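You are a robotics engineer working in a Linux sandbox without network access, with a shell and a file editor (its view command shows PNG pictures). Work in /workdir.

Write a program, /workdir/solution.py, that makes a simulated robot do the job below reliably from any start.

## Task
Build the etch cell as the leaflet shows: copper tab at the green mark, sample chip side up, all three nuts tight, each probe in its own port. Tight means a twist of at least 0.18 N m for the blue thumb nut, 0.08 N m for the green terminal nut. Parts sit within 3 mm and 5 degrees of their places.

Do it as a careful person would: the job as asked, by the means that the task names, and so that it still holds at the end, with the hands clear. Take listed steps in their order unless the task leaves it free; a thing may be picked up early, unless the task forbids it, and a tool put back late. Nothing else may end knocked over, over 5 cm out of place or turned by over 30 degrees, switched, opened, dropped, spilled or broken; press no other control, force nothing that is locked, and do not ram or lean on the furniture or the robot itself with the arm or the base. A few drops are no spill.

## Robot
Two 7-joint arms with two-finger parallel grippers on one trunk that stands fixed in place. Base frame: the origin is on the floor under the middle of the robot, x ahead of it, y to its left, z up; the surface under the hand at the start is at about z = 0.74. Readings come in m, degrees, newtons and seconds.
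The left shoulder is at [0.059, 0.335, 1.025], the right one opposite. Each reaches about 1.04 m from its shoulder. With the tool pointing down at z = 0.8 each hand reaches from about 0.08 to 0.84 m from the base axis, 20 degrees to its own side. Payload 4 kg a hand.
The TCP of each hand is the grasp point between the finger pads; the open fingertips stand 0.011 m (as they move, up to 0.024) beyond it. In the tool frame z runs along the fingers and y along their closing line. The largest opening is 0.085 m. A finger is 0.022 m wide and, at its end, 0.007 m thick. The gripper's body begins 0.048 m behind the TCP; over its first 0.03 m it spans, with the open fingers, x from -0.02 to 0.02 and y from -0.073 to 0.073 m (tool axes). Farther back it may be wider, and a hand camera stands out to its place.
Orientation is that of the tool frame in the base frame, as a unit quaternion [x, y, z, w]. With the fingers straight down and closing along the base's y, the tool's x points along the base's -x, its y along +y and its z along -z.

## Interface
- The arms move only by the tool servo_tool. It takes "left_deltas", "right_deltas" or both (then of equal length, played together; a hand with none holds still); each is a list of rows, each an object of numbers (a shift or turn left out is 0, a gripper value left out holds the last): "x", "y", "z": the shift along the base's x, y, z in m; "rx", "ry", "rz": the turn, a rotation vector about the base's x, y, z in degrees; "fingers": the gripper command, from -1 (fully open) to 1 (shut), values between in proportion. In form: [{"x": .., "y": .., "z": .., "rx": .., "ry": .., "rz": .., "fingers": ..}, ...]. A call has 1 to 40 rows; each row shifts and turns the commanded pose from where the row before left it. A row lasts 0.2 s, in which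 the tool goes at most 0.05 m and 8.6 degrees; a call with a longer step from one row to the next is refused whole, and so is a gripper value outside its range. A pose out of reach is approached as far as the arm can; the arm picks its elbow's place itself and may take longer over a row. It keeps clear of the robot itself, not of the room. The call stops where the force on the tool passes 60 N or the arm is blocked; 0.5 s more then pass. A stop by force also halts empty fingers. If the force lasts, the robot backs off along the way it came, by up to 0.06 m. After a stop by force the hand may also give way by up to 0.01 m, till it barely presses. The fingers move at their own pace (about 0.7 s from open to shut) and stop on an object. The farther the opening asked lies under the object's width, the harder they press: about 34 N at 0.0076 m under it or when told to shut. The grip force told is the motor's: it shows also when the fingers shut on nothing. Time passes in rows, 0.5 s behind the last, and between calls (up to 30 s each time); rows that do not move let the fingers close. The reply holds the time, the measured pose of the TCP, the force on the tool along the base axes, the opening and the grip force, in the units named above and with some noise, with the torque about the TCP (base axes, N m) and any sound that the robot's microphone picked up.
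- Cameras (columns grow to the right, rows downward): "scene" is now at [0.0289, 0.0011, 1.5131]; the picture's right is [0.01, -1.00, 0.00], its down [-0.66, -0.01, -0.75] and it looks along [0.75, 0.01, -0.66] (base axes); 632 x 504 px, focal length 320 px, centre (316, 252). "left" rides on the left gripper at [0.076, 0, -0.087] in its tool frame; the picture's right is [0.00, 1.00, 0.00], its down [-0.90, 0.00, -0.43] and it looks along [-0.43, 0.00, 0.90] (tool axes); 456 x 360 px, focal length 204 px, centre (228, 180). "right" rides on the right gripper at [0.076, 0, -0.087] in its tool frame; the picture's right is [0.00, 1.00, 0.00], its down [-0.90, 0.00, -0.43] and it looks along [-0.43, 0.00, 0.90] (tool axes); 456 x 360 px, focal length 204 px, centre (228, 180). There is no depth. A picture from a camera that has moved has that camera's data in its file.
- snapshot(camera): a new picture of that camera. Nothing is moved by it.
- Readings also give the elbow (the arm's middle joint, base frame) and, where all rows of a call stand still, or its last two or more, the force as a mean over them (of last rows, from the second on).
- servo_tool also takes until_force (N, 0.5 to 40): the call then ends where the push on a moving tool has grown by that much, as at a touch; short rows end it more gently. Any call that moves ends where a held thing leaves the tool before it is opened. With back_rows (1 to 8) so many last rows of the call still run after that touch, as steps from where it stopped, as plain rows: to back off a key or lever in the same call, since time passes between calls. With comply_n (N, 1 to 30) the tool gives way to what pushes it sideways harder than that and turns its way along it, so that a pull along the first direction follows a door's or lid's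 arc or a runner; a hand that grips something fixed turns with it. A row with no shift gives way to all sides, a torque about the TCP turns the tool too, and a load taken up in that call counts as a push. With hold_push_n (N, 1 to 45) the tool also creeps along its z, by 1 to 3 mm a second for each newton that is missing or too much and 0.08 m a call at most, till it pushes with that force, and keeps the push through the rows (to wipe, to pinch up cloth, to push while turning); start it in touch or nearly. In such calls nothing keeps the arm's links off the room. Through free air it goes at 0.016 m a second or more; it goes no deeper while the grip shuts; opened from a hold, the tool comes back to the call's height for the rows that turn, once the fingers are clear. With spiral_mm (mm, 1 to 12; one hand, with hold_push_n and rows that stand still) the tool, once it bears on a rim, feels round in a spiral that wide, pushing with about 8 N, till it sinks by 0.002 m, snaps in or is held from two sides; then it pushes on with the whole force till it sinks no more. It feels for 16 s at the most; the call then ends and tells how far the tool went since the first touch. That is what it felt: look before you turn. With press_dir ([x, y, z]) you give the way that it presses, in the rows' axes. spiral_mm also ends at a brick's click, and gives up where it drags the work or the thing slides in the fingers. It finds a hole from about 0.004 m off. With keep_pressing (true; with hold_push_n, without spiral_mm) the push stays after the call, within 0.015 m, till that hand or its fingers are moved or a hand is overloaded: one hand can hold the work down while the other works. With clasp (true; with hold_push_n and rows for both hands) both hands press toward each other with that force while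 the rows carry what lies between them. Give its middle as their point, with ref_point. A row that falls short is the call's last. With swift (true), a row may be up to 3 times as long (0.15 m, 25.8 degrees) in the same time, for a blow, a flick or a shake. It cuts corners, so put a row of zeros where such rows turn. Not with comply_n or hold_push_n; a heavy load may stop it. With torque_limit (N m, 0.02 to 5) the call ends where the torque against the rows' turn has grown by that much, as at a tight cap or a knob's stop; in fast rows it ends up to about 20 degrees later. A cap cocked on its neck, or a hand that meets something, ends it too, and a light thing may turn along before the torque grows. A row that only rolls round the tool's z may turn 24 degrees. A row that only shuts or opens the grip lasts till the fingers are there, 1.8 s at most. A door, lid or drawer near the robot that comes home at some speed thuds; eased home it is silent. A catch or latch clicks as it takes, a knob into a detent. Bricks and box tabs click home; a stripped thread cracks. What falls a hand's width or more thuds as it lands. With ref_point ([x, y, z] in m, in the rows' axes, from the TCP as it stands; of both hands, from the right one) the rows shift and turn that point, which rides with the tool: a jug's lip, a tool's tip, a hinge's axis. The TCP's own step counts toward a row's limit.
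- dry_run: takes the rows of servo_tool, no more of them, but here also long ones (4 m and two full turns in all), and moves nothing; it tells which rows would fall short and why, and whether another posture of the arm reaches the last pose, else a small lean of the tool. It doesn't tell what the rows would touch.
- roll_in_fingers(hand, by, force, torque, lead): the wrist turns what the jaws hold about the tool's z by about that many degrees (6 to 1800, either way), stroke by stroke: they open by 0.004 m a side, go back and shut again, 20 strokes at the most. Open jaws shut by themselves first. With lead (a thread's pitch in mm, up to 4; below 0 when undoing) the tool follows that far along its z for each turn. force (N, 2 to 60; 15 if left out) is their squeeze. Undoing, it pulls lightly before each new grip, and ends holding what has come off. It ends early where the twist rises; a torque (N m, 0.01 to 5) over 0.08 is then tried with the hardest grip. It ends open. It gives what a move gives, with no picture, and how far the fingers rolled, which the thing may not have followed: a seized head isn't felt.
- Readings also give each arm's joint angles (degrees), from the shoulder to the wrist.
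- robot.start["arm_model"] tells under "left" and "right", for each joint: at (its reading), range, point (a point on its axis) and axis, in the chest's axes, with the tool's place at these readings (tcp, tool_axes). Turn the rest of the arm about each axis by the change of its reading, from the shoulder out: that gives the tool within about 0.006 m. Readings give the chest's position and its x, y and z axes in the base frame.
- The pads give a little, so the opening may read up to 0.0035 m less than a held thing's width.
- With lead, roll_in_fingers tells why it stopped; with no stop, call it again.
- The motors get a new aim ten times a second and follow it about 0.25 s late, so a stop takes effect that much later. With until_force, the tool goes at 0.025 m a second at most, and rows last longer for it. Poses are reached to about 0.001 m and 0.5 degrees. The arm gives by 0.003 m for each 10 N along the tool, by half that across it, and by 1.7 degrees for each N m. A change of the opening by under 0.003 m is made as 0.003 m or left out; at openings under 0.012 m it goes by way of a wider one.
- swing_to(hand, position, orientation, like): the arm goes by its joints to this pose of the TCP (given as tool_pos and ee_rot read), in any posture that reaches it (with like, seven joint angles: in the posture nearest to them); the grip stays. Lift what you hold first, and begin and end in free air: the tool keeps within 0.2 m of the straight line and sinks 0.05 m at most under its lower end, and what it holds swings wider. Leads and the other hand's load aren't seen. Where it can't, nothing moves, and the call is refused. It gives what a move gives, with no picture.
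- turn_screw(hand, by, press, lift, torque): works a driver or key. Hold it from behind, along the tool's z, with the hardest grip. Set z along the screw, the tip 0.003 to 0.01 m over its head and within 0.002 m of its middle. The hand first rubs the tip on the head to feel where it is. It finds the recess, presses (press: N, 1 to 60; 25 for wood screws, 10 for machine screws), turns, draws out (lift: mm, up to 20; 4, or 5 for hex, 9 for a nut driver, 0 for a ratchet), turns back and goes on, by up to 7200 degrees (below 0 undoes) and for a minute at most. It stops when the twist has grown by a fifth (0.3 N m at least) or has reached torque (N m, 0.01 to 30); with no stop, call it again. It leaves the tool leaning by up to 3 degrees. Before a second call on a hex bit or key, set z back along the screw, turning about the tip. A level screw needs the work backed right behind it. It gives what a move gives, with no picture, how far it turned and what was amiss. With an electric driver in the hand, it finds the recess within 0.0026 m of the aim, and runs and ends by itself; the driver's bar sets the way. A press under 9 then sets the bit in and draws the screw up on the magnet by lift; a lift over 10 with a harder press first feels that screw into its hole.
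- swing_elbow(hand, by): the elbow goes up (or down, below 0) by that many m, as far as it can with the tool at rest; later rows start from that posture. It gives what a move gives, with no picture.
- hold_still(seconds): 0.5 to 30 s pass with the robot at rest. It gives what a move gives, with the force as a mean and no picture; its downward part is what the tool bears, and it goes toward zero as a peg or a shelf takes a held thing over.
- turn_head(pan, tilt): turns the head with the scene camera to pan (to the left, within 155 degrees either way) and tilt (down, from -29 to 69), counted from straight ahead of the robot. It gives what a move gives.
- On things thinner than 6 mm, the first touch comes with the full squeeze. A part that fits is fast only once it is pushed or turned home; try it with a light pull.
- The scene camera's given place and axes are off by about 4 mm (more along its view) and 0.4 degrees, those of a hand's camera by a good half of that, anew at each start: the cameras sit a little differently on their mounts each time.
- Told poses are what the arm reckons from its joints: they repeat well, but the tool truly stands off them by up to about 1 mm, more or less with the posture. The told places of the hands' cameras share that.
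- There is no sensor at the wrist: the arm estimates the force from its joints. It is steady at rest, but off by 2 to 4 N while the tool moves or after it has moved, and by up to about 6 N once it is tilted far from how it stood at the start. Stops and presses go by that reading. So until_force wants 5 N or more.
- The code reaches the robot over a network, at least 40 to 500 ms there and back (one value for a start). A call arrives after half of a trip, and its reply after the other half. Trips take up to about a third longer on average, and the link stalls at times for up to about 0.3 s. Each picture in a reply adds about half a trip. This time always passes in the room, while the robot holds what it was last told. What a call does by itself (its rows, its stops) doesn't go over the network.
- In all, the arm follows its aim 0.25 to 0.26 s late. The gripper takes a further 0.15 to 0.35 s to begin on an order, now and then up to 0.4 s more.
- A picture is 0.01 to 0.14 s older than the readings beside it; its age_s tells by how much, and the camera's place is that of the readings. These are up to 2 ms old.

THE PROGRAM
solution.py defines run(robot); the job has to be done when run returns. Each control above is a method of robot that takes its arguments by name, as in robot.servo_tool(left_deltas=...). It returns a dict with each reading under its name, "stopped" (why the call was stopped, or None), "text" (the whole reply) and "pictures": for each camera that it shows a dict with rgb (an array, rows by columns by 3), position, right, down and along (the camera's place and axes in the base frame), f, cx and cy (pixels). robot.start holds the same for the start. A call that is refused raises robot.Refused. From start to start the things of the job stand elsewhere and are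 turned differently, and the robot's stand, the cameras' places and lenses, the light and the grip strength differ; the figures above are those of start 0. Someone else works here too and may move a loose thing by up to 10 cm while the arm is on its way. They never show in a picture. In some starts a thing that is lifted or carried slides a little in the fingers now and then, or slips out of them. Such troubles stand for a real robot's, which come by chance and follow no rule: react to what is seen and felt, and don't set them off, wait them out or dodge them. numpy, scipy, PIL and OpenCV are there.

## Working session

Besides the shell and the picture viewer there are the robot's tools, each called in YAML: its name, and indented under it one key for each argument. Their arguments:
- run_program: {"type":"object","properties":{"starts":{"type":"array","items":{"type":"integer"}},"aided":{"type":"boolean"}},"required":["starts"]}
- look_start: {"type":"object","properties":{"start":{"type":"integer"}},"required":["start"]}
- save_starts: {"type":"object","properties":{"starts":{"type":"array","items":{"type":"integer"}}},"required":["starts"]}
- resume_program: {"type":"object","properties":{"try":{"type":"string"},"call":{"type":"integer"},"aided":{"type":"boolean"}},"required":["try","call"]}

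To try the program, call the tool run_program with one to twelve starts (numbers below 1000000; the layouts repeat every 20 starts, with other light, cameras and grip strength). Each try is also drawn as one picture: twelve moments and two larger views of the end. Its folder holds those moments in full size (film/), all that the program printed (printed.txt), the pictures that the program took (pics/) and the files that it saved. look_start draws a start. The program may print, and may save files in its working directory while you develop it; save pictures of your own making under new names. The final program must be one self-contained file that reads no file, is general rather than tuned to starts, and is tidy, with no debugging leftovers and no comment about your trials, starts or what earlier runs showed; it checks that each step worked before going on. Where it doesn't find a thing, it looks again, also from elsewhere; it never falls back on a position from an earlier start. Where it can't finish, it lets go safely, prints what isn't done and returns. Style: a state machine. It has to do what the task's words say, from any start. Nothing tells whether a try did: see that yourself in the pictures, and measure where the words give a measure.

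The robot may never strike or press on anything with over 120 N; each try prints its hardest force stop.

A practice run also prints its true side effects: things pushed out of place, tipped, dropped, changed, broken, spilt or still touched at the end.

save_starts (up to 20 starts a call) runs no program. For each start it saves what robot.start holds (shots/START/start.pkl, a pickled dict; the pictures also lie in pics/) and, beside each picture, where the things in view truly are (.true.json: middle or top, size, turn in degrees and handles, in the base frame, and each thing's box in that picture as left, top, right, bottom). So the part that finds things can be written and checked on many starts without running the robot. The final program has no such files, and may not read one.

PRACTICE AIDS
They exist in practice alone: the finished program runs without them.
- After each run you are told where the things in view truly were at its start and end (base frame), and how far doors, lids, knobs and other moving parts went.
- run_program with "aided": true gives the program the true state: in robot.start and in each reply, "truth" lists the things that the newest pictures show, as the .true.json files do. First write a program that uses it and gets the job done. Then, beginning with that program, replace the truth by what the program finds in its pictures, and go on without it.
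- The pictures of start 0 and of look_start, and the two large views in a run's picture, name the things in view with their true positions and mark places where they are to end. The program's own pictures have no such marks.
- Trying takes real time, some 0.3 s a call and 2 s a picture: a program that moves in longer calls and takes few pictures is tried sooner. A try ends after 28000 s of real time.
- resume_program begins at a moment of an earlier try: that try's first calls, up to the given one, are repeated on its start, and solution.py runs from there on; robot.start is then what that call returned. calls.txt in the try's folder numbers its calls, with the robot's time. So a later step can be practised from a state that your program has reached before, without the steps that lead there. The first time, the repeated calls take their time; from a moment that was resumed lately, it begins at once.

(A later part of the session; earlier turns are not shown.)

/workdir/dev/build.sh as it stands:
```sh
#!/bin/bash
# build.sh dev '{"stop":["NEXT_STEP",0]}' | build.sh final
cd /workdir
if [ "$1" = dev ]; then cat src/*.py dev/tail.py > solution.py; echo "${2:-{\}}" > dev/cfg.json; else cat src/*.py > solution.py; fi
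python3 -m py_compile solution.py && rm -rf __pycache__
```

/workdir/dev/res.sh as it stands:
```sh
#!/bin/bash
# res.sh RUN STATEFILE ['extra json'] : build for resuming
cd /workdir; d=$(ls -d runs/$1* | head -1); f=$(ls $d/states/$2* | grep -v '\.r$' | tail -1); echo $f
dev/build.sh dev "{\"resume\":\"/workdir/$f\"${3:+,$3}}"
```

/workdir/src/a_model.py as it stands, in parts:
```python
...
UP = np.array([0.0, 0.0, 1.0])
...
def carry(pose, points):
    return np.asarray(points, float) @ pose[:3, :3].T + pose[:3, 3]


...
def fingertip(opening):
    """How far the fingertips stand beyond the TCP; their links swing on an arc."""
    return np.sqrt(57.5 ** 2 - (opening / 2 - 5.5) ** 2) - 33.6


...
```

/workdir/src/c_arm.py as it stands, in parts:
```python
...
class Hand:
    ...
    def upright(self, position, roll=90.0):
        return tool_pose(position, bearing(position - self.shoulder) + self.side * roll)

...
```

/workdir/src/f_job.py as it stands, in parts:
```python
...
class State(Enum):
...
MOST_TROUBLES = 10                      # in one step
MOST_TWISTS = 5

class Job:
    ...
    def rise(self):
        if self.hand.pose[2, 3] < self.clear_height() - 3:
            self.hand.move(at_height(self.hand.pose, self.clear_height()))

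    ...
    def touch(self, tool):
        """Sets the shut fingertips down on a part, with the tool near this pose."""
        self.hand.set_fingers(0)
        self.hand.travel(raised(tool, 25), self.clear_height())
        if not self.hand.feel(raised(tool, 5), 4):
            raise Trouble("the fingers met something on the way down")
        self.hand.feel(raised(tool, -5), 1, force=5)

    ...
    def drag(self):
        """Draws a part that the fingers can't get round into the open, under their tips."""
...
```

```bash
cd /workdir; cmp solution.py final_039.py; grep -c SQUARE_UP src/f_job.py; for s in 268 80 231; do echo "--- $s"; awk '/== SQUARE_UP/{p=1} /== CHECK/{p=0} p' runs/044_start$s/log.txt | grep -E "chip_turn|until_force': (5|20)" | cut -c1-175; done
```

```text
solution.py final_039.py differ: byte 10870, line 294
3
--- 268
PRINT chip_turn 19.3
  #183 t368 servo r n11 {'until_force': 5} pos [640.1, -24.7, 799.5] F [-1.9, -1.4, 1.6] open 0.0 gf 20 j [15, 64, -34, 51, 33, 71, 33] STOP stopped in row 11 (right hand): th
  #184 t370 servo r n11 {'until_force': 20} pos [640.3, -24.7, 799.5] F [-0.7, -0.6, 4.0] open 0.0 gf 15 j [16, 63, -30, 52, 29, 70, 16] 
PRINT chip_turn 9.5
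  #196 t394 servo r n10 {'until_force': 5} pos [639.4, -24.6, 799.7] F [-0.1, -0.2, 1.8] open 0.0 gf 15 j [16, 64, -32, 51, 31, 71, 30] STOP stopped in row 10 (right hand): th
  #197 t396 servo r n6 {'until_force': 20} pos [640.3, -24.4, 799.7] F [-1.1, -1.1, 3.1] open 0.0 gf 15 j [16, 63, -30, 52, 29, 69, 21] 
PRINT chip_turn 5.5
  #209 t420 servo r n10 {'until_force': 5} pos [639.9, -24.2, 799.6] F [-1.4, -1.3, 2.3] open 0.0 gf 20 j [16, 64, -31, 51, 29, 70, 28] STOP stopped in row 9 (right hand): the
  #210 t421 servo r n4 {'until_force': 20} pos [640.7, -24.2, 799.7] F [-2.2, -1.9, 4.5] open 0.0 gf 16 j [16, 63, -30, 51, 28, 70, 23] 
PRINT chip_turn 3.4
  #222 t445 servo r n11 {'until_force': 5} pos [639.6, -23.8, 799.7] F [-0.2, -1.0, 2.4] open 0.0 gf 15 j [16, 64, -30, 51, 28, 70, 28] STOP stopped in row 11 (right hand): th
  #223 t447 servo r n3 {'until_force': 20} pos [640.6, -23.7, 799.5] F [-1.5, -0.1, 4.2] open 0.0 gf 15 j [17, 63, -29, 51, 28, 70, 25] 
PRINT chip_turn 0.6
--- 80
PRINT chip_turn -36.6
  #224 t437 servo r n10 {'until_force': 5} pos [640.8, -28.5, 799.5] F [1.0, 3.1, 2.8] open 0.0 gf 29 j [17, 63, -27, 52, 26, 69, 9] STOP stopped in row 10 (right hand): the f
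  #225 t442 servo r n20 {'until_force': 20} pos [640.5, -28.3, 799.5] F [1.5, 2.8, 3.8] open 0.0 gf 30 j [15, 64, -34, 52, 32, 70, 42] 
PRINT chip_turn -9.3
  #237 t467 servo r n11 {'until_force': 5} pos [641.2, -28.1, 799.5] F [2.5, 0.5, 3.8] open 0.0 gf 29 j [16, 63, -30, 51, 28, 70, 21] STOP stopped in row 11 (right hand): the 
  #238 t469 servo r n6 {'until_force': 20} pos [641.3, -28.0, 799.6] F [0.9, 3.2, 9.0] open 0.0 gf 29 j [15, 64, -31, 52, 30, 69, 29] 
PRINT chip_turn -3.2
  #250 t494 servo r n10 {'until_force': 5} pos [640.8, -28.7, 799.6] F [2.7, 2.1, 5.2] open 0.0 gf 29 j [16, 63, -29, 52, 28, 70, 24] STOP stopped in row 9 (right hand): the f
  #251 t496 servo r n3 {'until_force': 20} pos [641.0, -28.2, 799.6] F [1.4, 2.3, 6.9] open 0.0 gf 29 j [16, 63, -30, 52, 28, 69, 27] 
PRINT chip_turn -2.0
--- 231
PRINT chip_turn 20.9
  #189 t333 servo r n10 {'until_force': 5} pos [643.0, -24.0, 799.7] F [0.4, -1.0, 2.1] open 0.0 gf 33 j [16, 65, -33, 50, 31, 71, 35] STOP stopped in row 9 (right hand): the 
  #190 t336 servo r n12 {'until_force': 20} pos [643.2, -25.2, 799.6] F [0.2, -0.3, 3.0] open 0.0 gf 31 j [17, 64, -28, 50, 27, 70, 16] 
PRINT chip_turn 2.0
```

```bash
cd /workdir/dev; sed -i 's/^MOST_TWISTS = 5$/MOST_TWISTS = 8                         # of the sample in its window/' ../src/f_job.py; grep -n MOST_TWISTS ../src/f_job.py; ls ../runs/044_start268/states | grep -v '\.r$' | tail -3
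cat > p9.py <<'E'
# turn the seated sample far out of square, then let the program put it right
job.twists = 0
_pt = carry(job.thing.pose, (10 + fingertip(0)) * UP)
for _ in range(2):
    job.touch(job.hand.upright(_pt, 215)); job.hand.drag(turn=150 * -job.hand.side); job.rise()
del job.done[job.step]; job.state = State.CHECK
E
./res.sh 044_start268 0231_SQUARE '"patch":"/workdir/dev/p9.py","stop":["NEXT_STEP",3]'
```

```text
30:MOST_TWISTS = 8                         # of the sample in its window
543:        if self.twists == MOST_TWISTS:
0223_CHECK
0231_NEXT_STEP
0231_SQUARE_UP
runs/044_start268/states/0231_SQUARE_UP
```

resume_program:
  try: "044_start268"
  call: 231
  aided: true

```text
start 268: the program ran to its end; ended at 603 s after 48 calls; force stops 0; side effects: none; picture: runs/045_start268/film.png
truly, at the start (base frame, m): etch cell base middle [0.639, -0.025, 0.779], turned -94.0 degrees; copper contact plate middle [0.571, 0.235, 0.765], turned -90.0 degrees; beige sample plate middle [0.672, 0.235, 0.761], turned -90.0 degrees; purple chip sample middle [0.525, 0.155, 0.753], turned -90.0 degrees; black seal plate middle [0.75, 0.235, 0.758], turned -90.0 degrees; white cell body middle [0.685, -0.295, 0.775], turned -90.0 degrees; orange spacer ring middle [0.6, -0.326, 0.75], turned 32.0 degrees; grey cell lid middle [0.595, -0.233, 0.756], turned -90.0 degrees; red counter electrode middle [0.762, -0.317, 0.787], turned -90.0 degrees; blue reference electrode middle [0.762, -0.229, 0.787], turned -90.0 degrees; black heat probe middle [0.762, -0.361, 0.787], turned -90.0 degrees; yellow gas tube middle [0.762, -0.273, 0.787], turned -90.0 degrees; blue thumb nut middle [0.528, -0.369, 0.756], turned 2.0 degrees; blue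 thumb nut middle [0.576, -0.398, 0.756], turned -78.0 degrees; green terminal nut middle [0.48, 0.306, 0.75], turned 81.0 degrees; plate parts board middle [0.64, 0.235, 0.748], turned -90.0 degrees
truly, at the end (base frame, m): etch cell base middle [0.639, -0.025, 0.779], turned -94.0 degrees; copper contact plate middle [0.615, -0.023, 0.77], turned -94.0 degrees; beige sample plate middle [0.64, -0.025, 0.771], turned -94.0 degrees; purple chip sample middle [0.64, -0.025, 0.771], turned -94.0 degrees; black seal plate middle [0.75, 0.235, 0.758], turned -90.0 degrees; white cell body middle [0.685, -0.295, 0.775], turned -90.0 degrees; grey cell lid middle [0.595, -0.233, 0.756], turned -90.0 degrees; blue reference electrode middle [0.762, -0.229, 0.787], turned -90.0 degrees; blue thumb nut middle [0.528, -0.369, 0.756], turned 2.0 degrees; blue thumb nut middle [0.576, -0.398, 0.756], turned -78.0 degrees; green terminal nut middle [0.48, 0.306, 0.75], turned 81.0 degrees; etch cell leaflet middle [0.913, 0.017, 0.873], turned -87.0 degrees; plate parts board middle [0.64, 0.235, 0.748], turned -90.0 degrees; probe parts board middle [0.64, -0.295, 0.767], turned -90.0 degrees
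#252 chip_turn -90.7
#266 chip_turn -3.8
#279 chip_turn 0.2
steps done 3 calls 279 real 169 cpu 1 MB 109
```

```bash
cd /workdir; cp -r src src_bak_045; dev/build.sh final; cp solution.py final_046.py; grep -c "DEV ONLY" solution.py; diff final_039.py solution.py
```

```text
0
293a294
> YELLOW_PAD = (-3, -3, 0)                    # on the square chip, from the middle of the sample's face
1016a1018,1032
> def chip_turn(pose, views):
>     """By what angle the square chip is turned against this upright pose of the sample."""
>     def yellowness(turn):
>         pad = carry(pose @ level((0, 0, 0), turn), circle(1.2, CHIP.height) + YELLOW_PAD)
>         return sum(np.mean(sample(view.rgb, view.project(pad)[None]) @ (1, 1, -2)) for view in views)
> 
>     x, y = np.meshgrid(*[np.linspace(-11, 11, 45)] * 2)
>     face = carry(pose, np.dstack([x, y, np.full(x.shape, CHIP.height)]))
>     tops = np.array([sample(view.rgb, view.project(face)) for view in views])
>     slopes = (np.gradient(tops, axis=2) + 1j * np.gradient(tops, axis=1))[:, np.hypot(x, y) < 10.5]
>     # The edges tell the turn up to a right angle, and the yellow pad tells the rest.
>     turn = np.angle(np.sum(abs(slopes) ** 2 * np.exp(4j * np.angle(slopes))), deg=True) / 4
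>     return max((turn + way for way in (0, 90, -90, -np.copysign(180, turn))), key=yellowness)
> 
> 
1272,1273c1288,1289
<     def drag(self, shift):
<         """Presses a little on what the fingertips touch, and moves sideways."""
---
>     def drag(self, shift=(0, 0, 0), turn=0.0):
>         """Presses a little on what the fingertips touch, and moves sideways or turns on the spot."""
1275c1291,1292
<         self.follow([start, *straight(raised(start, -1.5), shifted(raised(start, -2), shift), 2, 2)], until_force=20)
---
>         end = shifted(turned(raised(start, -2), turn * UP, start[:3, 3]), shift)
>         self.follow([start, *straight(raised(start, -1.5), end, 2, 2)], until_force=20)
1777a1795
>     SQUARE_UP = auto()
1786a1805
> MOST_TWISTS = 8                         # of the sample in its window
1808a1828
>         self.twists = 0         # tries to turn the sample in its window
1888a1909,1916
>     def touch(self, tool):
>         """Sets the shut fingertips down on a part, with the tool near this pose."""
>         self.hand.set_fingers(0)
>         self.hand.travel(raised(tool, 25), self.clear_height())
>         if not self.hand.feel(raised(tool, 5), 4):
>             raise Trouble("the fingers met something on the way down")
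>         self.hand.feel(raised(tool, -5), 1, force=5)
> 
2077c2105
<                 return State.NEXT_STEP
---
>                 return State.SQUARE_UP if step.kind is CHIP else State.NEXT_STEP
2126,2130c2154
<         hand.set_fingers(0)
<         hand.travel(raised(tool, 25), self.clear_height())
<         if not hand.feel(raised(tool, 5), 4):
<             raise Trouble("the fingers met something on the way down")
<         hand.feel(raised(tool, -5), 1, force=5)
---
>         self.touch(tool)
2286c2310,2327
<         return State.NEXT_STEP
---
>         return State.SQUARE_UP if self.step.kind is CHIP else State.NEXT_STEP
> 
>     def square_up(self):
>         """Turns the sample in its window, under the fingertips, if its chip does not lie square to the plate."""
>         pose = level(self.thing.pose[:3, 3], yaw_of(self.world.seat(self.step)))
>         askew = chip_turn(pose, self.views)
>         if abs(askew) < 3:
>             return State.NEXT_STEP
>         if self.twists == MOST_TWISTS:
>             print(f"{CHIP.name}: it stays turned by {abs(askew):.0f} degrees")
>             return State.NEXT_STEP
>         self.twists += 1
>         del self.done[self.step]
>         point = carry(pose, (FILLED_WINDOW.height + fingertip(0)) * UP)
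>         self.use(min(self.hands, key=lambda hand: norm(point - hand.shoulder)))
>         self.touch(self.hand.upright(point, 140 + self.hand.side * askew / 2))
>         self.hand.drag(turn=-askew)
>         return State.CHECK
```

run_program:
  starts: [1004,1028,1051,1063,1077,1086,1100,1129,1150,1161,1178,1192]
  aided: false

```text
start 1004: the program ran to its end; ended at 2159 s after 1013 calls; force stops 0; side effects: none; picture: runs/046_start1004/film.png
truly, at the start (base frame, m): etch cell base middle [0.644, 0.017, 0.779], turned -93.0 degrees; copper contact plate middle [0.571, 0.285, 0.765], turned -90.0 degrees; beige sample plate middle [0.672, 0.285, 0.761], turned -90.0 degrees; purple chip sample middle [0.525, 0.205, 0.753], turned -90.0 degrees; black seal plate middle [0.75, 0.285, 0.758], turned -90.0 degrees; white cell body middle [0.685, -0.245, 0.775], turned -90.0 degrees; orange spacer ring middle [0.526, -0.225, 0.75], turned -12.0 degrees; orange spacer ring middle [0.605, -0.342, 0.75], turned -146.0 degrees; grey cell lid middle [0.595, -0.183, 0.756], turned -90.0 degrees; red counter electrode middle [0.762, -0.267, 0.787], turned -90.0 degrees; blue reference electrode middle [0.762, -0.179, 0.787], turned -90.0 degrees; black heat probe middle [0.762, -0.311, 0.787], turned -90.0 degrees; yellow gas tube middle [0.762, -0.223, 0.787], turned -90.0 degrees; blue thumb nut middle [0.532, -0.302, 0.756], turned -175.0 degrees; blue thumb nut middle [0.511, -0.351, 0.756], turned 54.0 degrees; green terminal nut middle [0.687, 0.431, 0.75], turned 4.0 degrees
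truly, at the end (base frame, m): etch cell base middle [0.645, 0.017, 0.779], turned -93.0 degrees; copper contact plate middle [0.621, 0.018, 0.77], turned -93.0 degrees; beige sample plate middle [0.645, 0.017, 0.771], turned -93.0 degrees; purple chip sample middle [0.645, 0.017, 0.771], turned -93.0 degrees; white cell body middle [0.644, 0.017, 0.808], turned -93.0 degrees; grey cell lid middle [0.645, 0.017, 0.838], turned -93.0 degrees; red counter electrode middle [0.647, 0.05, 0.839], turned -75.0 degrees; blue reference electrode middle [0.646, 0.028, 0.839], turned -46.0 degrees; black heat probe middle [0.644, 0.005, 0.839], turned -32.0 degrees; yellow gas tube middle [0.643, -0.017, 0.839], turned -41.0 degrees; blue thumb nut middle [0.649, 0.103, 0.806], turned -133.0 degrees; blue thumb nut middle [0.64, -0.069, 0.806], turned 52.0 degrees; green terminal nut middle [0.589, 0.02, 0.774], turned 161.0 degrees; plate parts board middle [0.64, 0.285, 0.748], turned -90.0 degrees; probe parts board middle [0.639, -0.245, 0.767], turned -90.0 degrees
beige sample plate: the left hand did not get where it was sent: stopped in row 6 (left hand): the held thing left the tool; the commanded pose is now the measured one
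orange ring: it is no longer where it was seen
orange ring: looking for it
The etch cell is built.

start 1028: the program ran to its end; ended at 2367 s after 934 calls; force stops 0; side effects: none; picture: runs/046_start1028/film.png
truly, at the start (base frame, m): etch cell base middle [0.639, -0.025, 0.779], turned -94.0 degrees; copper contact plate middle [0.571, 0.235, 0.765], turned -90.0 degrees; beige sample plate middle [0.672, 0.235, 0.761], turned -90.0 degrees; purple chip sample middle [0.525, 0.155, 0.753], turned -90.0 degrees; black seal plate middle [0.75, 0.235, 0.758], turned -90.0 degrees; white cell body middle [0.685, -0.295, 0.775], turned -90.0 degrees; orange spacer ring middle [0.6, -0.326, 0.75], turned 32.0 degrees; grey cell lid middle [0.595, -0.233, 0.756], turned -90.0 degrees; red counter electrode middle [0.762, -0.317, 0.787], turned -90.0 degrees; blue reference electrode middle [0.762, -0.229, 0.787], turned -90.0 degrees; black heat probe middle [0.762, -0.361, 0.787], turned -90.0 degrees; yellow gas tube middle [0.762, -0.273, 0.787], turned -90.0 degrees; blue thumb nut middle [0.528, -0.369, 0.756], turned 2.0 degrees; blue thumb nut middle [0.576, -0.398, 0.756], turned -78.0 degrees; green terminal nut middle [0.48, 0.306, 0.75], turned 81.0 degrees; plate parts board middle [0.64, 0.235, 0.748], turned -90.0 degrees
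truly, at the end (base frame, m): etch cell base middle [0.639, -0.025, 0.779], turned -94.0 degrees; copper contact plate middle [0.615, -0.023, 0.77], turned -94.0 degrees; beige sample plate middle [0.64, -0.025, 0.771], turned -94.0 degrees; black seal plate middle [0.639, -0.025, 0.778], turned -94.0 degrees; white cell body middle [0.639, -0.024, 0.808], turned -94.0 degrees; grey cell lid middle [0.64, -0.025, 0.838], turned -94.0 degrees; blue thumb nut middle [0.645, 0.061, 0.806], turned 51.0 degrees; blue thumb nut middle [0.633, -0.11, 0.806], turned -70.0 degrees; green terminal nut middle [0.583, -0.021, 0.774], turned 124.0 degrees; probe parts board middle [0.64, -0.295, 0.767], turned -90.0 degrees; plate parts board middle [0.64, 0.235, 0.748], turned -90.0 degrees
beige sample plate: looking for it
The etch cell is built.

start 1051: the program ran to its end; ended at 2007 s after 924 calls; force stops 0; side effects: none; picture: runs/046_start1051/film.png
truly, at the start (base frame, m): etch cell base middle [0.642, -0.025, 0.779], turned -91.0 degrees; copper contact plate middle [0.564, 0.257, 0.765], turned -86.0 degrees; beige sample plate middle [0.664, 0.264, 0.761], turned -86.0 degrees; purple chip sample middle [0.523, 0.174, 0.753], turned -86.0 degrees; black seal plate middle [0.742, 0.269, 0.758], turned -86.0 degrees; white cell body middle [0.685, -0.295, 0.775], turned -90.0 degrees; orange spacer ring middle [0.528, -0.251, 0.75], turned -157.0 degrees; orange spacer ring middle [0.6, -0.379, 0.75], turned -90.0 degrees; grey cell lid middle [0.595, -0.233, 0.756], turned -90.0 degrees; red counter electrode middle [0.762, -0.317, 0.787], turned -90.0 degrees; blue reference electrode middle [0.762, -0.229, 0.787], turned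 -90.0 degrees; black heat probe middle [0.762, -0.361, 0.787], turned -90.0 degrees; yellow gas tube middle [0.762, -0.273, 0.787], turned -90.0 degrees; blue thumb nut middle [0.479, -0.266, 0.75], turned 56.0 degrees; blue thumb nut middle [0.508, -0.383, 0.756], turned 102.0 degrees; green terminal nut middle [0.496, 0.258, 0.756], turned 0.0 degrees
truly, at the end (base frame, m): etch cell base middle [0.642, -0.025, 0.779], turned -91.0 degrees; copper contact plate middle [0.618, -0.025, 0.77], turned -91.0 degrees; beige sample plate middle [0.643, -0.025, 0.771], turned -91.0 degrees; white cell body middle [0.643, -0.025, 0.808], turned -91.0 degrees; orange spacer ring middle [0.644, 0.061, 0.795], turned -145.0 degrees; orange spacer ring middle [0.641, -0.111, 0.795], turned -61.0 degrees; grey cell lid middle [0.642, -0.025, 0.838], turned -91.0 degrees; red counter electrode middle [0.643, 0.01, 0.839], turned -45.0 degrees; blue reference electrode middle [0.642, -0.013, 0.839], turned -45.0 degrees; black heat probe middle [0.642, -0.036, 0.839], turned -15.0 degrees; yellow gas tube middle [0.642, -0.059, 0.839], turned -44.0 degrees; blue thumb nut middle [0.644, 0.061, 0.806], turned 73.0 degrees; blue thumb nut middle [0.641, -0.111, 0.806], turned 103.0 degrees; green terminal nut middle [0.586, -0.024, 0.774], turned -110.0 degrees; probe parts board middle [0.64, -0.295, 0.767], turned -90.0 degrees; plate parts board middle [0.633, 0.262, 0.748], turned -86.0 degrees
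purple chip sample: the right hand did not get where it was sent: it fell short
The etch cell is built.

start 1063: the program ran to its end; ended at 2073 s after 965 calls; force stops 0; side effects: none; picture: runs/046_start1063/film.png
truly, at the start (base frame, m): etch cell base middle [0.654, -0.038, 0.779], turned -90.0 degrees; copper contact plate middle [0.572, 0.272, 0.765], turned -93.0 degrees; beige sample plate middle [0.673, 0.266, 0.761], turned -93.0 degrees; purple chip sample middle [0.521, 0.195, 0.753], turned -93.0 degrees; black seal plate middle [0.75, 0.262, 0.758], turned -93.0 degrees; white cell body middle [0.685, -0.295, 0.775], turned -90.0 degrees; orange spacer ring middle [0.487, -0.427, 0.742], turned -122.0 degrees; orange spacer ring middle [0.615, -0.367, 0.75], turned 125.0 degrees; grey cell lid middle [0.595, -0.233, 0.756], turned -90.0 degrees; red counter electrode middle [0.762, -0.317, 0.787], turned -90.0 degrees; blue reference electrode middle [0.762, -0.229, 0.787], turned -90.0 degrees; black heat probe middle [0.762, -0.361, 0.787], turned -90.0 degrees; yellow gas tube middle [0.762, -0.273, 0.787], turned -90.0 degrees; blue thumb nut middle [0.526, -0.276, 0.756], turned 67.0 degrees; blue thumb nut middle [0.535, -0.381, 0.756], turned 90.0 degrees; green terminal nut middle [0.531, 0.355, 0.756], turned 87.0 degrees
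truly, at the end (base frame, m): etch cell base middle [0.654, -0.038, 0.779], turned -90.0 degrees; copper contact plate middle [0.631, -0.039, 0.77], turned -90.0 degrees; beige sample plate middle [0.655, -0.038, 0.771], turned -90.0 degrees; white cell body middle [0.654, -0.039, 0.808], turned -90.0 degrees; orange spacer ring middle [0.653, -0.124, 0.795], turned 143.0 degrees; orange spacer ring middle [0.654, 0.047, 0.795], turned 154.0 degrees; grey cell lid middle [0.654, -0.039, 0.838], turned -90.0 degrees; red counter electrode middle [0.654, -0.005, 0.839], turned -45.0 degrees; blue thumb nut middle [0.655, 0.048, 0.806], turned 84.0 degrees; blue thumb nut middle [0.654, -0.124, 0.806], turned 94.0 degrees; green terminal nut middle [0.599, -0.039, 0.774], turned -20.0 degrees; probe parts board middle [0.64, -0.295, 0.767], turned -90.0 degrees; plate parts board middle [0.641, 0.268, 0.748], turned -93.0 degrees
white cell body: the right hand did not get where it was sent: stopped in row 7 (right hand): the held thing left the tool; the commanded pose is now the measured one
orange ring: the right hand did not get where it was sent: stopped in row 9 (right hand): the held thing left the tool; the commanded pose is now the measured one
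orange ring: looking for it
The etch cell is built.

start 1077: the program ran to its end; ended at 2199 s after 886 calls; force stops 0; side effects: none; picture: runs/046_start1077/film.png
truly, at the start (base frame, m): etch cell base middle [0.659, 0.073, 0.779], turned -85.0 degrees; copper contact plate middle [0.571, 0.349, 0.765], turned -91.0 degrees; beige sample plate middle [0.672, 0.346, 0.761], turned -91.0 degrees; purple chip sample middle [0.523, 0.27, 0.753], turned -91.0 degrees; black seal plate middle [0.75, 0.345, 0.758], turned -91.0 degrees; white cell body middle [0.685, -0.195, 0.775], turned -90.0 degrees; orange spacer ring middle [0.764, -0.292, 0.75], turned -132.0 degrees; orange spacer ring middle [0.627, -0.218, 0.75], turned -40.0 degrees; grey cell lid middle [0.595, -0.133, 0.756], turned -90.0 degrees; red counter electrode middle [0.762, -0.217, 0.787], turned -90.0 degrees; blue reference electrode middle [0.762, -0.129, 0.787], turned -90.0 degrees; black heat probe middle [0.762, -0.261, 0.787], turned -90.0 degrees; yellow gas tube middle [0.762, -0.173, 0.787], turned -90.0 degrees; blue thumb nut middle [0.517, -0.194, 0.756], turned -176.0 degrees; blue thumb nut middle [0.535, -0.281, 0.756], turned 90.0 degrees; green terminal nut middle [0.527, 0.43, 0.756], turned 89.0 degrees
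truly, at the end (base frame, m): etch cell base middle [0.659, 0.073, 0.779], turned -85.0 degrees; copper contact plate middle [0.636, 0.07, 0.77], turned -85.0 degrees; beige sample plate middle [0.659, 0.072, 0.771], turned -85.0 degrees; white cell body middle [0.659, 0.073, 0.808], turned -85.0 degrees; orange spacer ring middle [0.666, -0.012, 0.795], turned -132.0 degrees; orange spacer ring middle [0.651, 0.159, 0.795], turned -25.0 degrees; grey cell lid middle [0.659, 0.072, 0.838], turned -85.0 degrees; red counter electrode middle [0.656, 0.106, 0.839], turned -75.0 degrees; blue reference electrode middle [0.658, 0.083, 0.839], turned -74.0 degrees; black heat probe middle [0.66, 0.061, 0.839], turned -74.0 degrees; yellow gas tube middle [0.663, 0.039, 0.839], turned -57.0 degrees; blue thumb nut middle [0.651, 0.158, 0.806], turned -169.0 degrees; blue thumb nut middle [0.667, -0.013, 0.806], turned 106.0 degrees; green terminal nut middle [0.604, 0.067, 0.774], turned -29.0 degrees; plate parts board middle [0.64, 0.347, 0.748], turned -91.0 degrees
The etch cell is built.

start 1086: the program ran to its end; ended at 2206 s after 861 calls; force stops 0; side effects: none; picture: runs/046_start1086/film.png
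truly, at the start (base frame, m): etch cell base middle [0.668, -0.092, 0.779], turned -90.0 degrees; copper contact plate middle [0.553, 0.298, 0.761], turned 98.0 degrees; beige sample plate middle [0.672, 0.185, 0.761], turned -90.0 degrees; purple chip sample middle [0.525, 0.105, 0.753], turned -90.0 degrees; black seal plate middle [0.75, 0.185, 0.758], turned -90.0 degrees; white cell body middle [0.685, -0.345, 0.775], turned -90.0 degrees; orange spacer ring middle [0.6, -0.373, 0.75], turned -90.0 degrees; orange spacer ring middle [0.6, -0.429, 0.75], turned -90.0 degrees; grey cell lid middle [0.595, -0.283, 0.756], turned -90.0 degrees; red counter electrode middle [0.762, -0.367, 0.787], turned -90.0 degrees; blue reference electrode middle [0.762, -0.279, 0.787], turned -90.0 degrees; black heat probe middle [0.762, -0.411, 0.787], turned -90.0 degrees; yellow gas tube middle [0.762, -0.323, 0.787], turned -90.0 degrees; blue thumb nut middle [0.515, -0.336, 0.756], turned 99.0 degrees; blue thumb nut middle [0.613, -0.527, 0.748], turned -94.0 degrees; green terminal nut middle [0.813, 0.155, 0.75], turned 78.0 degrees
truly, at the end (base frame, m): etch cell base middle [0.653, -0.11, 0.779], turned -83.0 degrees; copper contact plate middle [0.629, -0.113, 0.77], turned -83.0 degrees; beige sample plate middle [0.653, -0.11, 0.771], turned -83.0 degrees; white cell body middle [0.653, -0.111, 0.808], turned -83.0 degrees; grey cell lid middle [0.595, -0.293, 0.756], turned -89.0 degrees; red counter electrode middle [0.764, -0.372, 0.787], turned -88.0 degrees; blue reference electrode middle [0.762, -0.284, 0.787], turned -88.0 degrees; blue thumb nut middle [0.642, -0.025, 0.806], turned 113.0 degrees; blue thumb nut middle [0.664, -0.196, 0.806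], turned 72.0 degrees; green terminal nut middle [0.813, 0.155, 0.75], turned 78.0 degrees; probe parts board middle [0.642, -0.354, 0.767], turned -88.0 degrees
beige sample plate: looking for it
orange ring: it is no longer where it was seen
orange ring: looking for it
blue thumb nut: the screwing was stopped: the grip shut on nothing
blue thumb nut: the right hand did not get where it was sent: stopped in row 6 (right hand): the held thing left the tool; the commanded pose is now the measured one
blue thumb nut: looking for it
blue thumb nut: looking for it
blue thumb nut: the right hand did not get where it was sent: stopped in row 7 (right hand): the arm was blocked; the commanded pose is now the measured one
blue thumb nut: the right hand did not get where it was sent: stopped in row 6 (right hand): the arm was blocked; the commanded pose is now the measured one
blue thumb nut: the right hand did not get where it was sent: stopped in row 6 (right hand): the arm was blocked; the commanded pose is now the measured one
blue thumb nut: the right hand did not get where it was sent: stopped in row 6 (right hand): the arm was blocked; the commanded pose is now the measured one
blue thumb nut: the right hand did not get where it was sent: stopped in row 6 (right hand): the arm was blocked; the commanded pose is now the measured one
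blue thumb nut: the right hand did not get where it was sent: stopped in row 6 (right hand): the arm was blocked; the commanded pose is now the measured one
blue thumb nut: the right hand did not get where it was sent: stopped in row 4 (right hand): the held thing left the tool; the commanded pose is now the measured one
blue thumb nut: looking for it
green terminal nut: looking for it
green terminal nut: no way was found to take it
green terminal nut: no way was found to take it
green terminal nut: no way was found to take it
green terminal nut: no way was found to take it
green terminal nut: no way was found to take it
green terminal nut: no way was found to take it
green terminal nut: no way was found to take it
green terminal nut: no way was found to take it
green terminal nut: no way was found to take it
green terminal nut: no way was found to take it
Not done: green terminal nut, grey lid, yellow probe, black probe, blue probe, red probe.

start 1100: the program ran to its end; ended at 2278 s after 913 calls; force stops 0; side effects: none; picture: runs/046_start1100/film.png
truly, at the start (base frame, m): etch cell base middle [0.64, -0.029, 0.779], turned -91.0 degrees; copper contact plate middle [0.571, 0.235, 0.765], turned -90.0 degrees; beige sample plate middle [0.672, 0.235, 0.761], turned -90.0 degrees; purple chip sample middle [0.525, 0.155, 0.753], turned -90.0 degrees; black seal plate middle [0.75, 0.235, 0.758], turned -90.0 degrees; white cell body middle [0.685, -0.295, 0.775], turned -90.0 degrees; orange spacer ring middle [0.597, -0.332, 0.75], turned -105.0 degrees; orange spacer ring middle [0.6, -0.379, 0.75], turned -90.0 degrees; grey cell lid middle [0.595, -0.233, 0.756], turned -90.0 degrees; red counter electrode middle [0.762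, -0.317, 0.787], turned -90.0 degrees; blue reference electrode middle [0.762, -0.229, 0.787], turned -90.0 degrees; black heat probe middle [0.762, -0.361, 0.787], turned -90.0 degrees; yellow gas tube middle [0.762, -0.273, 0.787], turned -90.0 degrees; blue thumb nut middle [0.507, -0.273, 0.756], turned 14.0 degrees; blue thumb nut middle [0.535, -0.381, 0.756], turned 90.0 degrees; green terminal nut middle [0.48, 0.326, 0.75], turned -164.0 degrees
truly, at the end (base frame, m): etch cell base middle [0.64, -0.029, 0.779], turned -91.0 degrees; copper contact plate middle [0.616, -0.029, 0.77], turned -91.0 degrees; beige sample plate middle [0.64, -0.029, 0.771], turned -91.0 degrees; black seal plate middle [0.64, -0.029, 0.778], turned -91.0 degrees; white cell body middle [0.64, -0.029, 0.808], turned -90.0 degrees; orange spacer ring middle [0.641, 0.057, 0.795], turned -100.0 degrees; grey cell lid middle [0.64, -0.03, 0.838], turned -90.0 degrees; red counter electrode middle [0.64, 0.004, 0.839], turned -30.0 degrees; blue reference electrode middle [0.64, -0.019, 0.839], turned -65.0 degrees; black heat probe middle [0.64, -0.041, 0.839], turned -13.0 degrees; yellow gas tube middle [0.64, -0.064, 0.839], turned -46.0 degrees; blue thumb nut middle [0.641, 0.057, 0.806], turned 22.0 degrees; blue thumb nut middle [0.639, -0.115, 0.806], turned 97.0 degrees; green terminal nut middle [0.584, -0.029, 0.774], turned -156.0 degrees; probe parts board middle [0.64, -0.295, 0.767], turned -90.0 degrees; plate parts board middle [0.64, 0.235, 0.748], turned -90.0 degrees
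The etch cell is built.

start 1129: the program ran to its end; ended at 2228 s after 978 calls; force stops 0; side effects: none; picture: runs/046_start1129/film.png
truly, at the start (base frame, m): etch cell base middle [0.65, -0.071, 0.779], turned -89.0 degrees; copper contact plate middle [0.523, 0.217, 0.76], turned 0.0 degrees; beige sample plate middle [0.667, 0.233, 0.761], turned -86.0 degrees; purple chip sample middle [0.525, 0.144, 0.753], turned -86.0 degrees; black seal plate middle [0.745, 0.238, 0.758], turned -86.0 degrees; white cell body middle [0.685, -0.345, 0.775], turned -90.0 degrees; orange spacer ring middle [0.708, -0.478, 0.742], turned 104.0 degrees; orange spacer ring middle [0.599, -0.382, 0.75], turned 55.0 degrees; grey cell lid middle [0.595, -0.283, 0.756], turned -90.0 degrees; red counter electrode middle [0.762, -0.367, 0.787], turned -90.0 degrees; blue reference electrode middle [0.762, -0.279, 0.787], turned -90.0 degrees; black heat probe middle [0.762, -0.411, 0.787], turned -90.0 degrees; yellow gas tube middle [0.762, -0.323, 0.787], turned -90.0 degrees; blue thumb nut middle [0.535, -0.373, 0.756], turned 90.0 degrees; blue thumb nut middle [0.535, -0.431, 0.756], turned 90.0 degrees; green terminal nut middle [0.515, 0.303, 0.756], turned 94.0 degrees
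truly, at the end (base frame, m): etch cell base middle [0.649, -0.071, 0.779], turned -89.0 degrees; copper contact plate middle [0.625, -0.072, 0.77], turned -89.0 degrees; beige sample plate middle [0.649, -0.071, 0.771], turned -89.0 degrees; white cell body middle [0.649, -0.071, 0.808], turned -89.0 degrees; orange spacer ring middle [0.651, -0.157, 0.795], turned 113.0 degrees; orange spacer ring middle [0.648, 0.014, 0.795], turned 85.0 degrees; grey cell lid middle [0.648, -0.072, 0.838], turned -89.0 degrees; blue thumb nut middle [0.648, 0.015, 0.806], turned 106.0 degrees; blue thumb nut middle [0.651, -0.157, 0.806], turned 100.0 degrees; green terminal nut middle [0.593, -0.072, 0.774], turned -14.0 degrees; probe parts board middle [0.64, -0.345, 0.767], turned -90.0 degrees; plate parts board middle [0.635, 0.231, 0.748], turned -86.0 degrees
purple chip sample: it is no longer where it was seen
purple chip sample: looking for it
orange ring: the right hand did not get where it was sent: stopped in row 19 (right hand): the held thing left the tool; the commanded pose is now the measured one
orange ring: looking for it
The etch cell is built.

start 1150: the program ran to its end; ended at 2081 s after 953 calls; force stops 0; side effects: none; picture: runs/046_start1150/film.png
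truly, at the start (base frame, m): etch cell base middle [0.687, -0.033, 0.779], turned -85.0 degrees; copper contact plate middle [0.483, 0.213, 0.76], turned 0.0 degrees; beige sample plate middle [0.672, 0.235, 0.761], turned -90.0 degrees; purple chip sample middle [0.525, 0.155, 0.753], turned -90.0 degrees; black seal plate middle [0.75, 0.235, 0.758], turned -90.0 degrees; white cell body middle [0.685, -0.295, 0.775], turned -90.0 degrees; orange spacer ring middle [0.76, -0.394, 0.75], turned 8.0 degrees; orange spacer ring middle [0.534, -0.24, 0.75], turned -158.0 degrees; grey cell lid middle [0.595, -0.233, 0.756], turned -90.0 degrees; red counter electrode middle [0.762, -0.317, 0.787], turned -90.0 degrees; blue reference electrode middle [0.762, -0.229, 0.787], turned -90.0 degrees; black heat probe middle [0.762, -0.361, 0.787], turned -90.0 degrees; yellow gas tube middle [0.762, -0.273, 0.787], turned -90.0 degrees; blue thumb nut middle [0.594, -0.329, 0.756], turned 46.0 degrees; blue thumb nut middle [0.507, -0.371, 0.756], turned -142.0 degrees; green terminal nut middle [0.493, 0.384, 0.75], turned -171.0 degrees
truly, at the end (base frame, m): etch cell base middle [0.687, -0.033, 0.779], turned -85.0 degrees; copper contact plate middle [0.663, -0.035, 0.77], turned -85.0 degrees; beige sample plate middle [0.688, -0.033, 0.771], turned -85.0 degrees; black seal plate middle [0.687, -0.034, 0.778], turned -85.0 degrees; white cell body middle [0.687, -0.034, 0.808], turned -85.0 degrees; orange spacer ring middle [0.694, -0.119, 0.795], turned -46.0 degrees; orange spacer ring middle [0.68, 0.052, 0.795], turned -157.0 degrees; grey cell lid middle [0.687, -0.034, 0.838], turned -85.0 degrees; blue reference electrode middle [0.686, -0.023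, 0.839], turned -60.0 degrees; blue thumb nut middle [0.68, 0.052, 0.806], turned 72.0 degrees; blue thumb nut middle [0.695, -0.119, 0.806], turned -127.0 degrees; green terminal nut middle [0.631, -0.038, 0.774], turned 117.0 degrees; probe parts board middle [0.64, -0.295, 0.767], turned -90.0 degrees; plate parts board middle [0.64, 0.235, 0.748], turned -90.0 degrees
blue thumb nut: it is no longer where it was seen
blue thumb nut: looking for it
The etch cell is built.

start 1161: the program ran to its end; ended at 2140 s after 969 calls; force stops 0; side effects: none; picture: runs/046_start1161/film.png
truly, at the start (base frame, m): etch cell base middle [0.667, -0.028, 0.779], turned -89.0 degrees; copper contact plate middle [0.576, 0.301, 0.765], turned -98.0 degrees; beige sample plate middle [0.672, 0.235, 0.761], turned -90.0 degrees; purple chip sample middle [0.525, 0.155, 0.753], turned -90.0 degrees; black seal plate middle [0.75, 0.235, 0.758], turned -90.0 degrees; white cell body middle [0.685, -0.295, 0.775], turned -90.0 degrees; orange spacer ring middle [0.608, -0.341, 0.75], turned 25.0 degrees; orange spacer ring middle [0.58, -0.394, 0.75], turned -122.0 degrees; grey cell lid middle [0.595, -0.233, 0.756], turned -90.0 degrees; red counter electrode middle [0.762, -0.317, 0.787], turned -90.0 degrees; blue reference electrode middle [0.762, -0.229, 0.787], turned -90.0 degrees; black heat probe middle [0.762, -0.361, 0.787], turned -90.0 degrees; yellow gas tube middle [0.762, -0.273, 0.787], turned -90.0 degrees; blue thumb nut middle [0.535, -0.323, 0.756], turned 90.0 degrees; blue thumb nut middle [0.535, -0.381, 0.756], turned 90.0 degrees; green terminal nut middle [0.466, 0.357, 0.75], turned 79.0 degrees
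truly, at the end (base frame, m): etch cell base middle [0.667, -0.028, 0.779], turned -89.0 degrees; beige sample plate middle [0.667, -0.028, 0.771], turned -89.0 degrees; white cell body middle [0.667, -0.028, 0.808], turned -89.0 degrees; grey cell lid middle [0.666, -0.029, 0.838], turned -89.0 degrees; blue thumb nut middle [0.666, 0.058, 0.806], turned 105.0 degrees; blue thumb nut middle [0.668, -0.114, 0.806], turned 100.0 degrees; green terminal nut middle [0.611, -0.029, 0.774], turned 114.0 degrees; probe parts board middle [0.64, -0.295, 0.767], turned -90.0 degrees; plate parts board middle [0.64, 0.235, 0.748], turned -90.0 degrees
black seal plate: it is no longer in the fingers
green terminal nut: the right hand did not get where it was sent: stopped in row 14 (right hand): the held thing left the tool; the commanded pose is now the measured one
green terminal nut: looking for it
The etch cell is built.

start 1178: the program ran to its end; ended at 996 s after 480 calls; force stops 0; side effects: w cell nut1 is still touched; picture: runs/046_start1178/film.png
truly, at the start (base frame, m): etch cell base middle [0.646, 0.068, 0.779], turned -93.0 degrees; copper contact plate middle [0.571, 0.335, 0.765], turned -90.0 degrees; beige sample plate middle [0.672, 0.335, 0.761], turned -90.0 degrees; purple chip sample middle [0.525, 0.255, 0.753], turned -90.0 degrees; black seal plate middle [0.75, 0.335, 0.758], turned -90.0 degrees; white cell body middle [0.685, -0.195, 0.775], turned -90.0 degrees; orange spacer ring middle [0.607, -0.233, 0.75], turned -176.0 degrees; orange spacer ring middle [0.521, -0.169, 0.75], turned 57.0 degrees; grey cell lid middle [0.595, -0.133, 0.756], turned -90.0 degrees; red counter electrode middle [0.762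, -0.217, 0.787], turned -90.0 degrees; blue reference electrode middle [0.762, -0.129, 0.787], turned -90.0 degrees; black heat probe middle [0.762, -0.261, 0.787], turned -90.0 degrees; yellow gas tube middle [0.762, -0.173, 0.787], turned -90.0 degrees; blue thumb nut middle [0.536, -0.287, 0.756], turned 22.0 degrees; blue thumb nut middle [0.464, -0.315, 0.752], turned -12.0 degrees; green terminal nut middle [0.466, 0.399, 0.75], turned -78.0 degrees
truly, at the end (base frame, m): etch cell base middle [0.646, 0.068, 0.779], turned -93.0 degrees; copper contact plate middle [0.622, 0.07, 0.77], turned -93.0 degrees; beige sample plate middle [0.647, 0.068, 0.771], turned -93.0 degrees; purple chip sample middle [0.647, 0.068, 0.771], turned -91.0 degrees; white cell body middle [0.646, 0.069, 0.808], turned -93.0 degrees; orange spacer ring middle [0.642, -0.017, 0.795], turned -161.0 degrees; grey cell lid middle [0.595, -0.133, 0.756], turned -90.0 degrees; red counter electrode middle [0.762, -0.217, 0.787], turned -90.0 degrees; blue reference electrode middle [0.762, -0.129, 0.787], turned -90.0 degrees; black heat probe middle [0.762, -0.261, 0.787], turned -90.0 degrees; yellow gas tube middle [0.762, -0.173, 0.787], turned -90.0 degrees; blue thumb nut middle [0.65, 0.154, 0.806], turned 55.0 degrees; blue thumb nut middle [0.42, -0.522, 0.956], turned 164.0 degrees; green terminal nut middle [0.466, 0.399, 0.75], turned -78.0 degrees; plate parts board middle [0.64, 0.335, 0.748], turned -90.0 degrees
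blue thumb nut: the right hand did not get where it was sent: stopped in row 29 (right hand): the held thing left the tool; the commanded pose is now the measured one
blue thumb nut: looking for it
blue thumb nut: the right hand did not get where it was sent: it fell short
blue thumb nut: the right hand did not get where it was sent: it fell short
blue thumb nut: the right hand did not get where it was sent: it fell short
blue thumb nut: the right hand did not get where it was sent: it fell short
blue thumb nut: the right hand did not get where it was sent: it fell short
blue thumb nut: the right hand did not get where it was sent: it fell short
blue thumb nut: the right hand did not get where it was sent: it fell short
blue thumb nut: the right hand did not get where it was sent: it fell short
blue thumb nut: the right hand did not get where it was sent: it fell short
While getting clear: the right hand did not get where it was sent: it fell short
Not done: blue thumb nut, green terminal nut, grey lid, yellow probe, black probe, blue probe, red probe.

start 1192: the program ran to its end; ended at 2291 s after 954 calls; force stops 0; side effects: none; picture: runs/046_start1192/film.png
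truly, at the start (base frame, m): etch cell base middle [0.66, -0.034, 0.779], turned -86.0 degrees; copper contact plate middle [0.571, 0.235, 0.765], turned -90.0 degrees; beige sample plate middle [0.672, 0.235, 0.761], turned -90.0 degrees; purple chip sample middle [0.525, 0.155, 0.753], turned -90.0 degrees; black seal plate middle [0.75, 0.235, 0.758], turned -90.0 degrees; white cell body middle [0.685, -0.295, 0.775], turned -90.0 degrees; orange spacer ring middle [0.67, -0.428, 0.742], turned -124.0 degrees; orange spacer ring middle [0.541, -0.248, 0.75], turned 79.0 degrees; grey cell lid middle [0.595, -0.233, 0.756], turned -90.0 degrees; red counter electrode middle [0.762, -0.317, 0.787], turned -90.0 degrees; blue reference electrode middle [0.762, -0.229, 0.787], turned -90.0 degrees; black heat probe middle [0.762, -0.361, 0.787], turned -90.0 degrees; yellow gas tube middle [0.762, -0.273, 0.787], turned -90.0 degrees; blue thumb nut middle [0.506, -0.335, 0.756], turned -87.0 degrees; blue thumb nut middle [0.484, -0.423, 0.75], turned -86.0 degrees; green terminal nut middle [0.464, 0.339, 0.75], turned 99.0 degrees
truly, at the end (base frame, m): etch cell base middle [0.66, -0.034, 0.779], turned -86.0 degrees; copper contact plate middle [0.636, -0.036, 0.77], turned -86.0 degrees; beige sample plate middle [0.66, -0.033, 0.771], turned -86.0 degrees; black seal plate middle [0.66, -0.034, 0.778], turned -86.0 degrees; white cell body middle [0.66, -0.034, 0.808], turned -86.0 degrees; orange spacer ring middle [0.666, -0.12, 0.795], turned -124.0 degrees; grey cell lid middle [0.66, -0.034, 0.838], turned -86.0 degrees; red counter electrode middle [0.658, -0.001, 0.839], turned -45.0 degrees; blue reference electrode middle [0.66, -0.023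, 0.839], turned -45.0 degrees; black heat probe middle [0.661, -0.046, 0.839], turned -15.0 degrees; yellow gas tube middle [0.662, -0.069, 0.839], turned -30.0 degrees; blue thumb nut middle [0.654, 0.052, 0.806], turned -44.0 degrees; blue thumb nut middle [0.666, -0.12, 0.806], turned -34.0 degrees; green terminal nut middle [0.604, -0.038, 0.774], turned -99.0 degrees; probe parts board middle [0.64, -0.295, 0.767], turned -90.0 degrees; plate parts board middle [0.64, 0.235, 0.748], turned -90.0 degrees
The etch cell is built.
```

```bash
cd /workdir; sed -n '425,480p' runs/046_start1178/calls.txt | awk '{printf "%s %s %s; ",$1,$2,substr($4,1,6)}'; echo; ls runs/046_start1178/pics | grep png | sort -n | tail -16 | tr '\n' ' '
```

```text
425 896.4 servo_; 426 900.1 servo_; 427 901.2 hold_s; 428 901.3 snapsh; 429 905.4 servo_; 430 906.5 hold_s; 431 906.7 snapsh; 432 908.2 dry_ru; 433 909.7 servo_; 434 913.7 servo_; 435 914.8 hold_s; 436 915.0 snapsh; 437 917.1 servo_; 438 918.5 servo_; 439 920.0 servo_; 440 922.0 servo_; 441 923.1 hold_s; 442 923.3 snapsh; 443 930.2 servo_; 444 931.9 servo_; 445 939.0 servo_; 446 940.1 hold_s; 447 940.2 snapsh; 448 944.1 servo_; 449 945.3 hold_s; 450 945.4 snapsh; 451 948.7 servo_; 452 951.0 servo_; 453 952.1 hold_s; 454 952.3 snapsh; 455 956.4 servo_; 456 957.5 hold_s; 457 957.6 snapsh; 458 959.1 dry_ru; 459 960.7 servo_; 460 965.6 servo_; 461 966.7 hold_s; 462 966.8 snapsh; 463 969.0 servo_; 464 970.4 servo_; 465 971.6 servo_; 466 973.7 servo_; 467 974.8 hold_s; 468 974.9 snapsh; 469 978.1 servo_; 470 979.5 servo_; 471 980.9 servo_; 472 981.8 servo_; 473 982.6 servo_; 474 983.5 servo_; 475 984.3 servo_; 476 985.1 servo_; 477 986.0 servo_; 478 986.8 servo_; 479 987.6 servo_; 480 996.3 swing_; 
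430_left.png 433_left.png 436_left.png 439_left.png 466_left.png 470_left.png 475_right.png 478_right.png 483_right.png 489_right.png 495_right.png 498_right.png 502_right.png 505_right.png 510_right.png 516_right.png 
```

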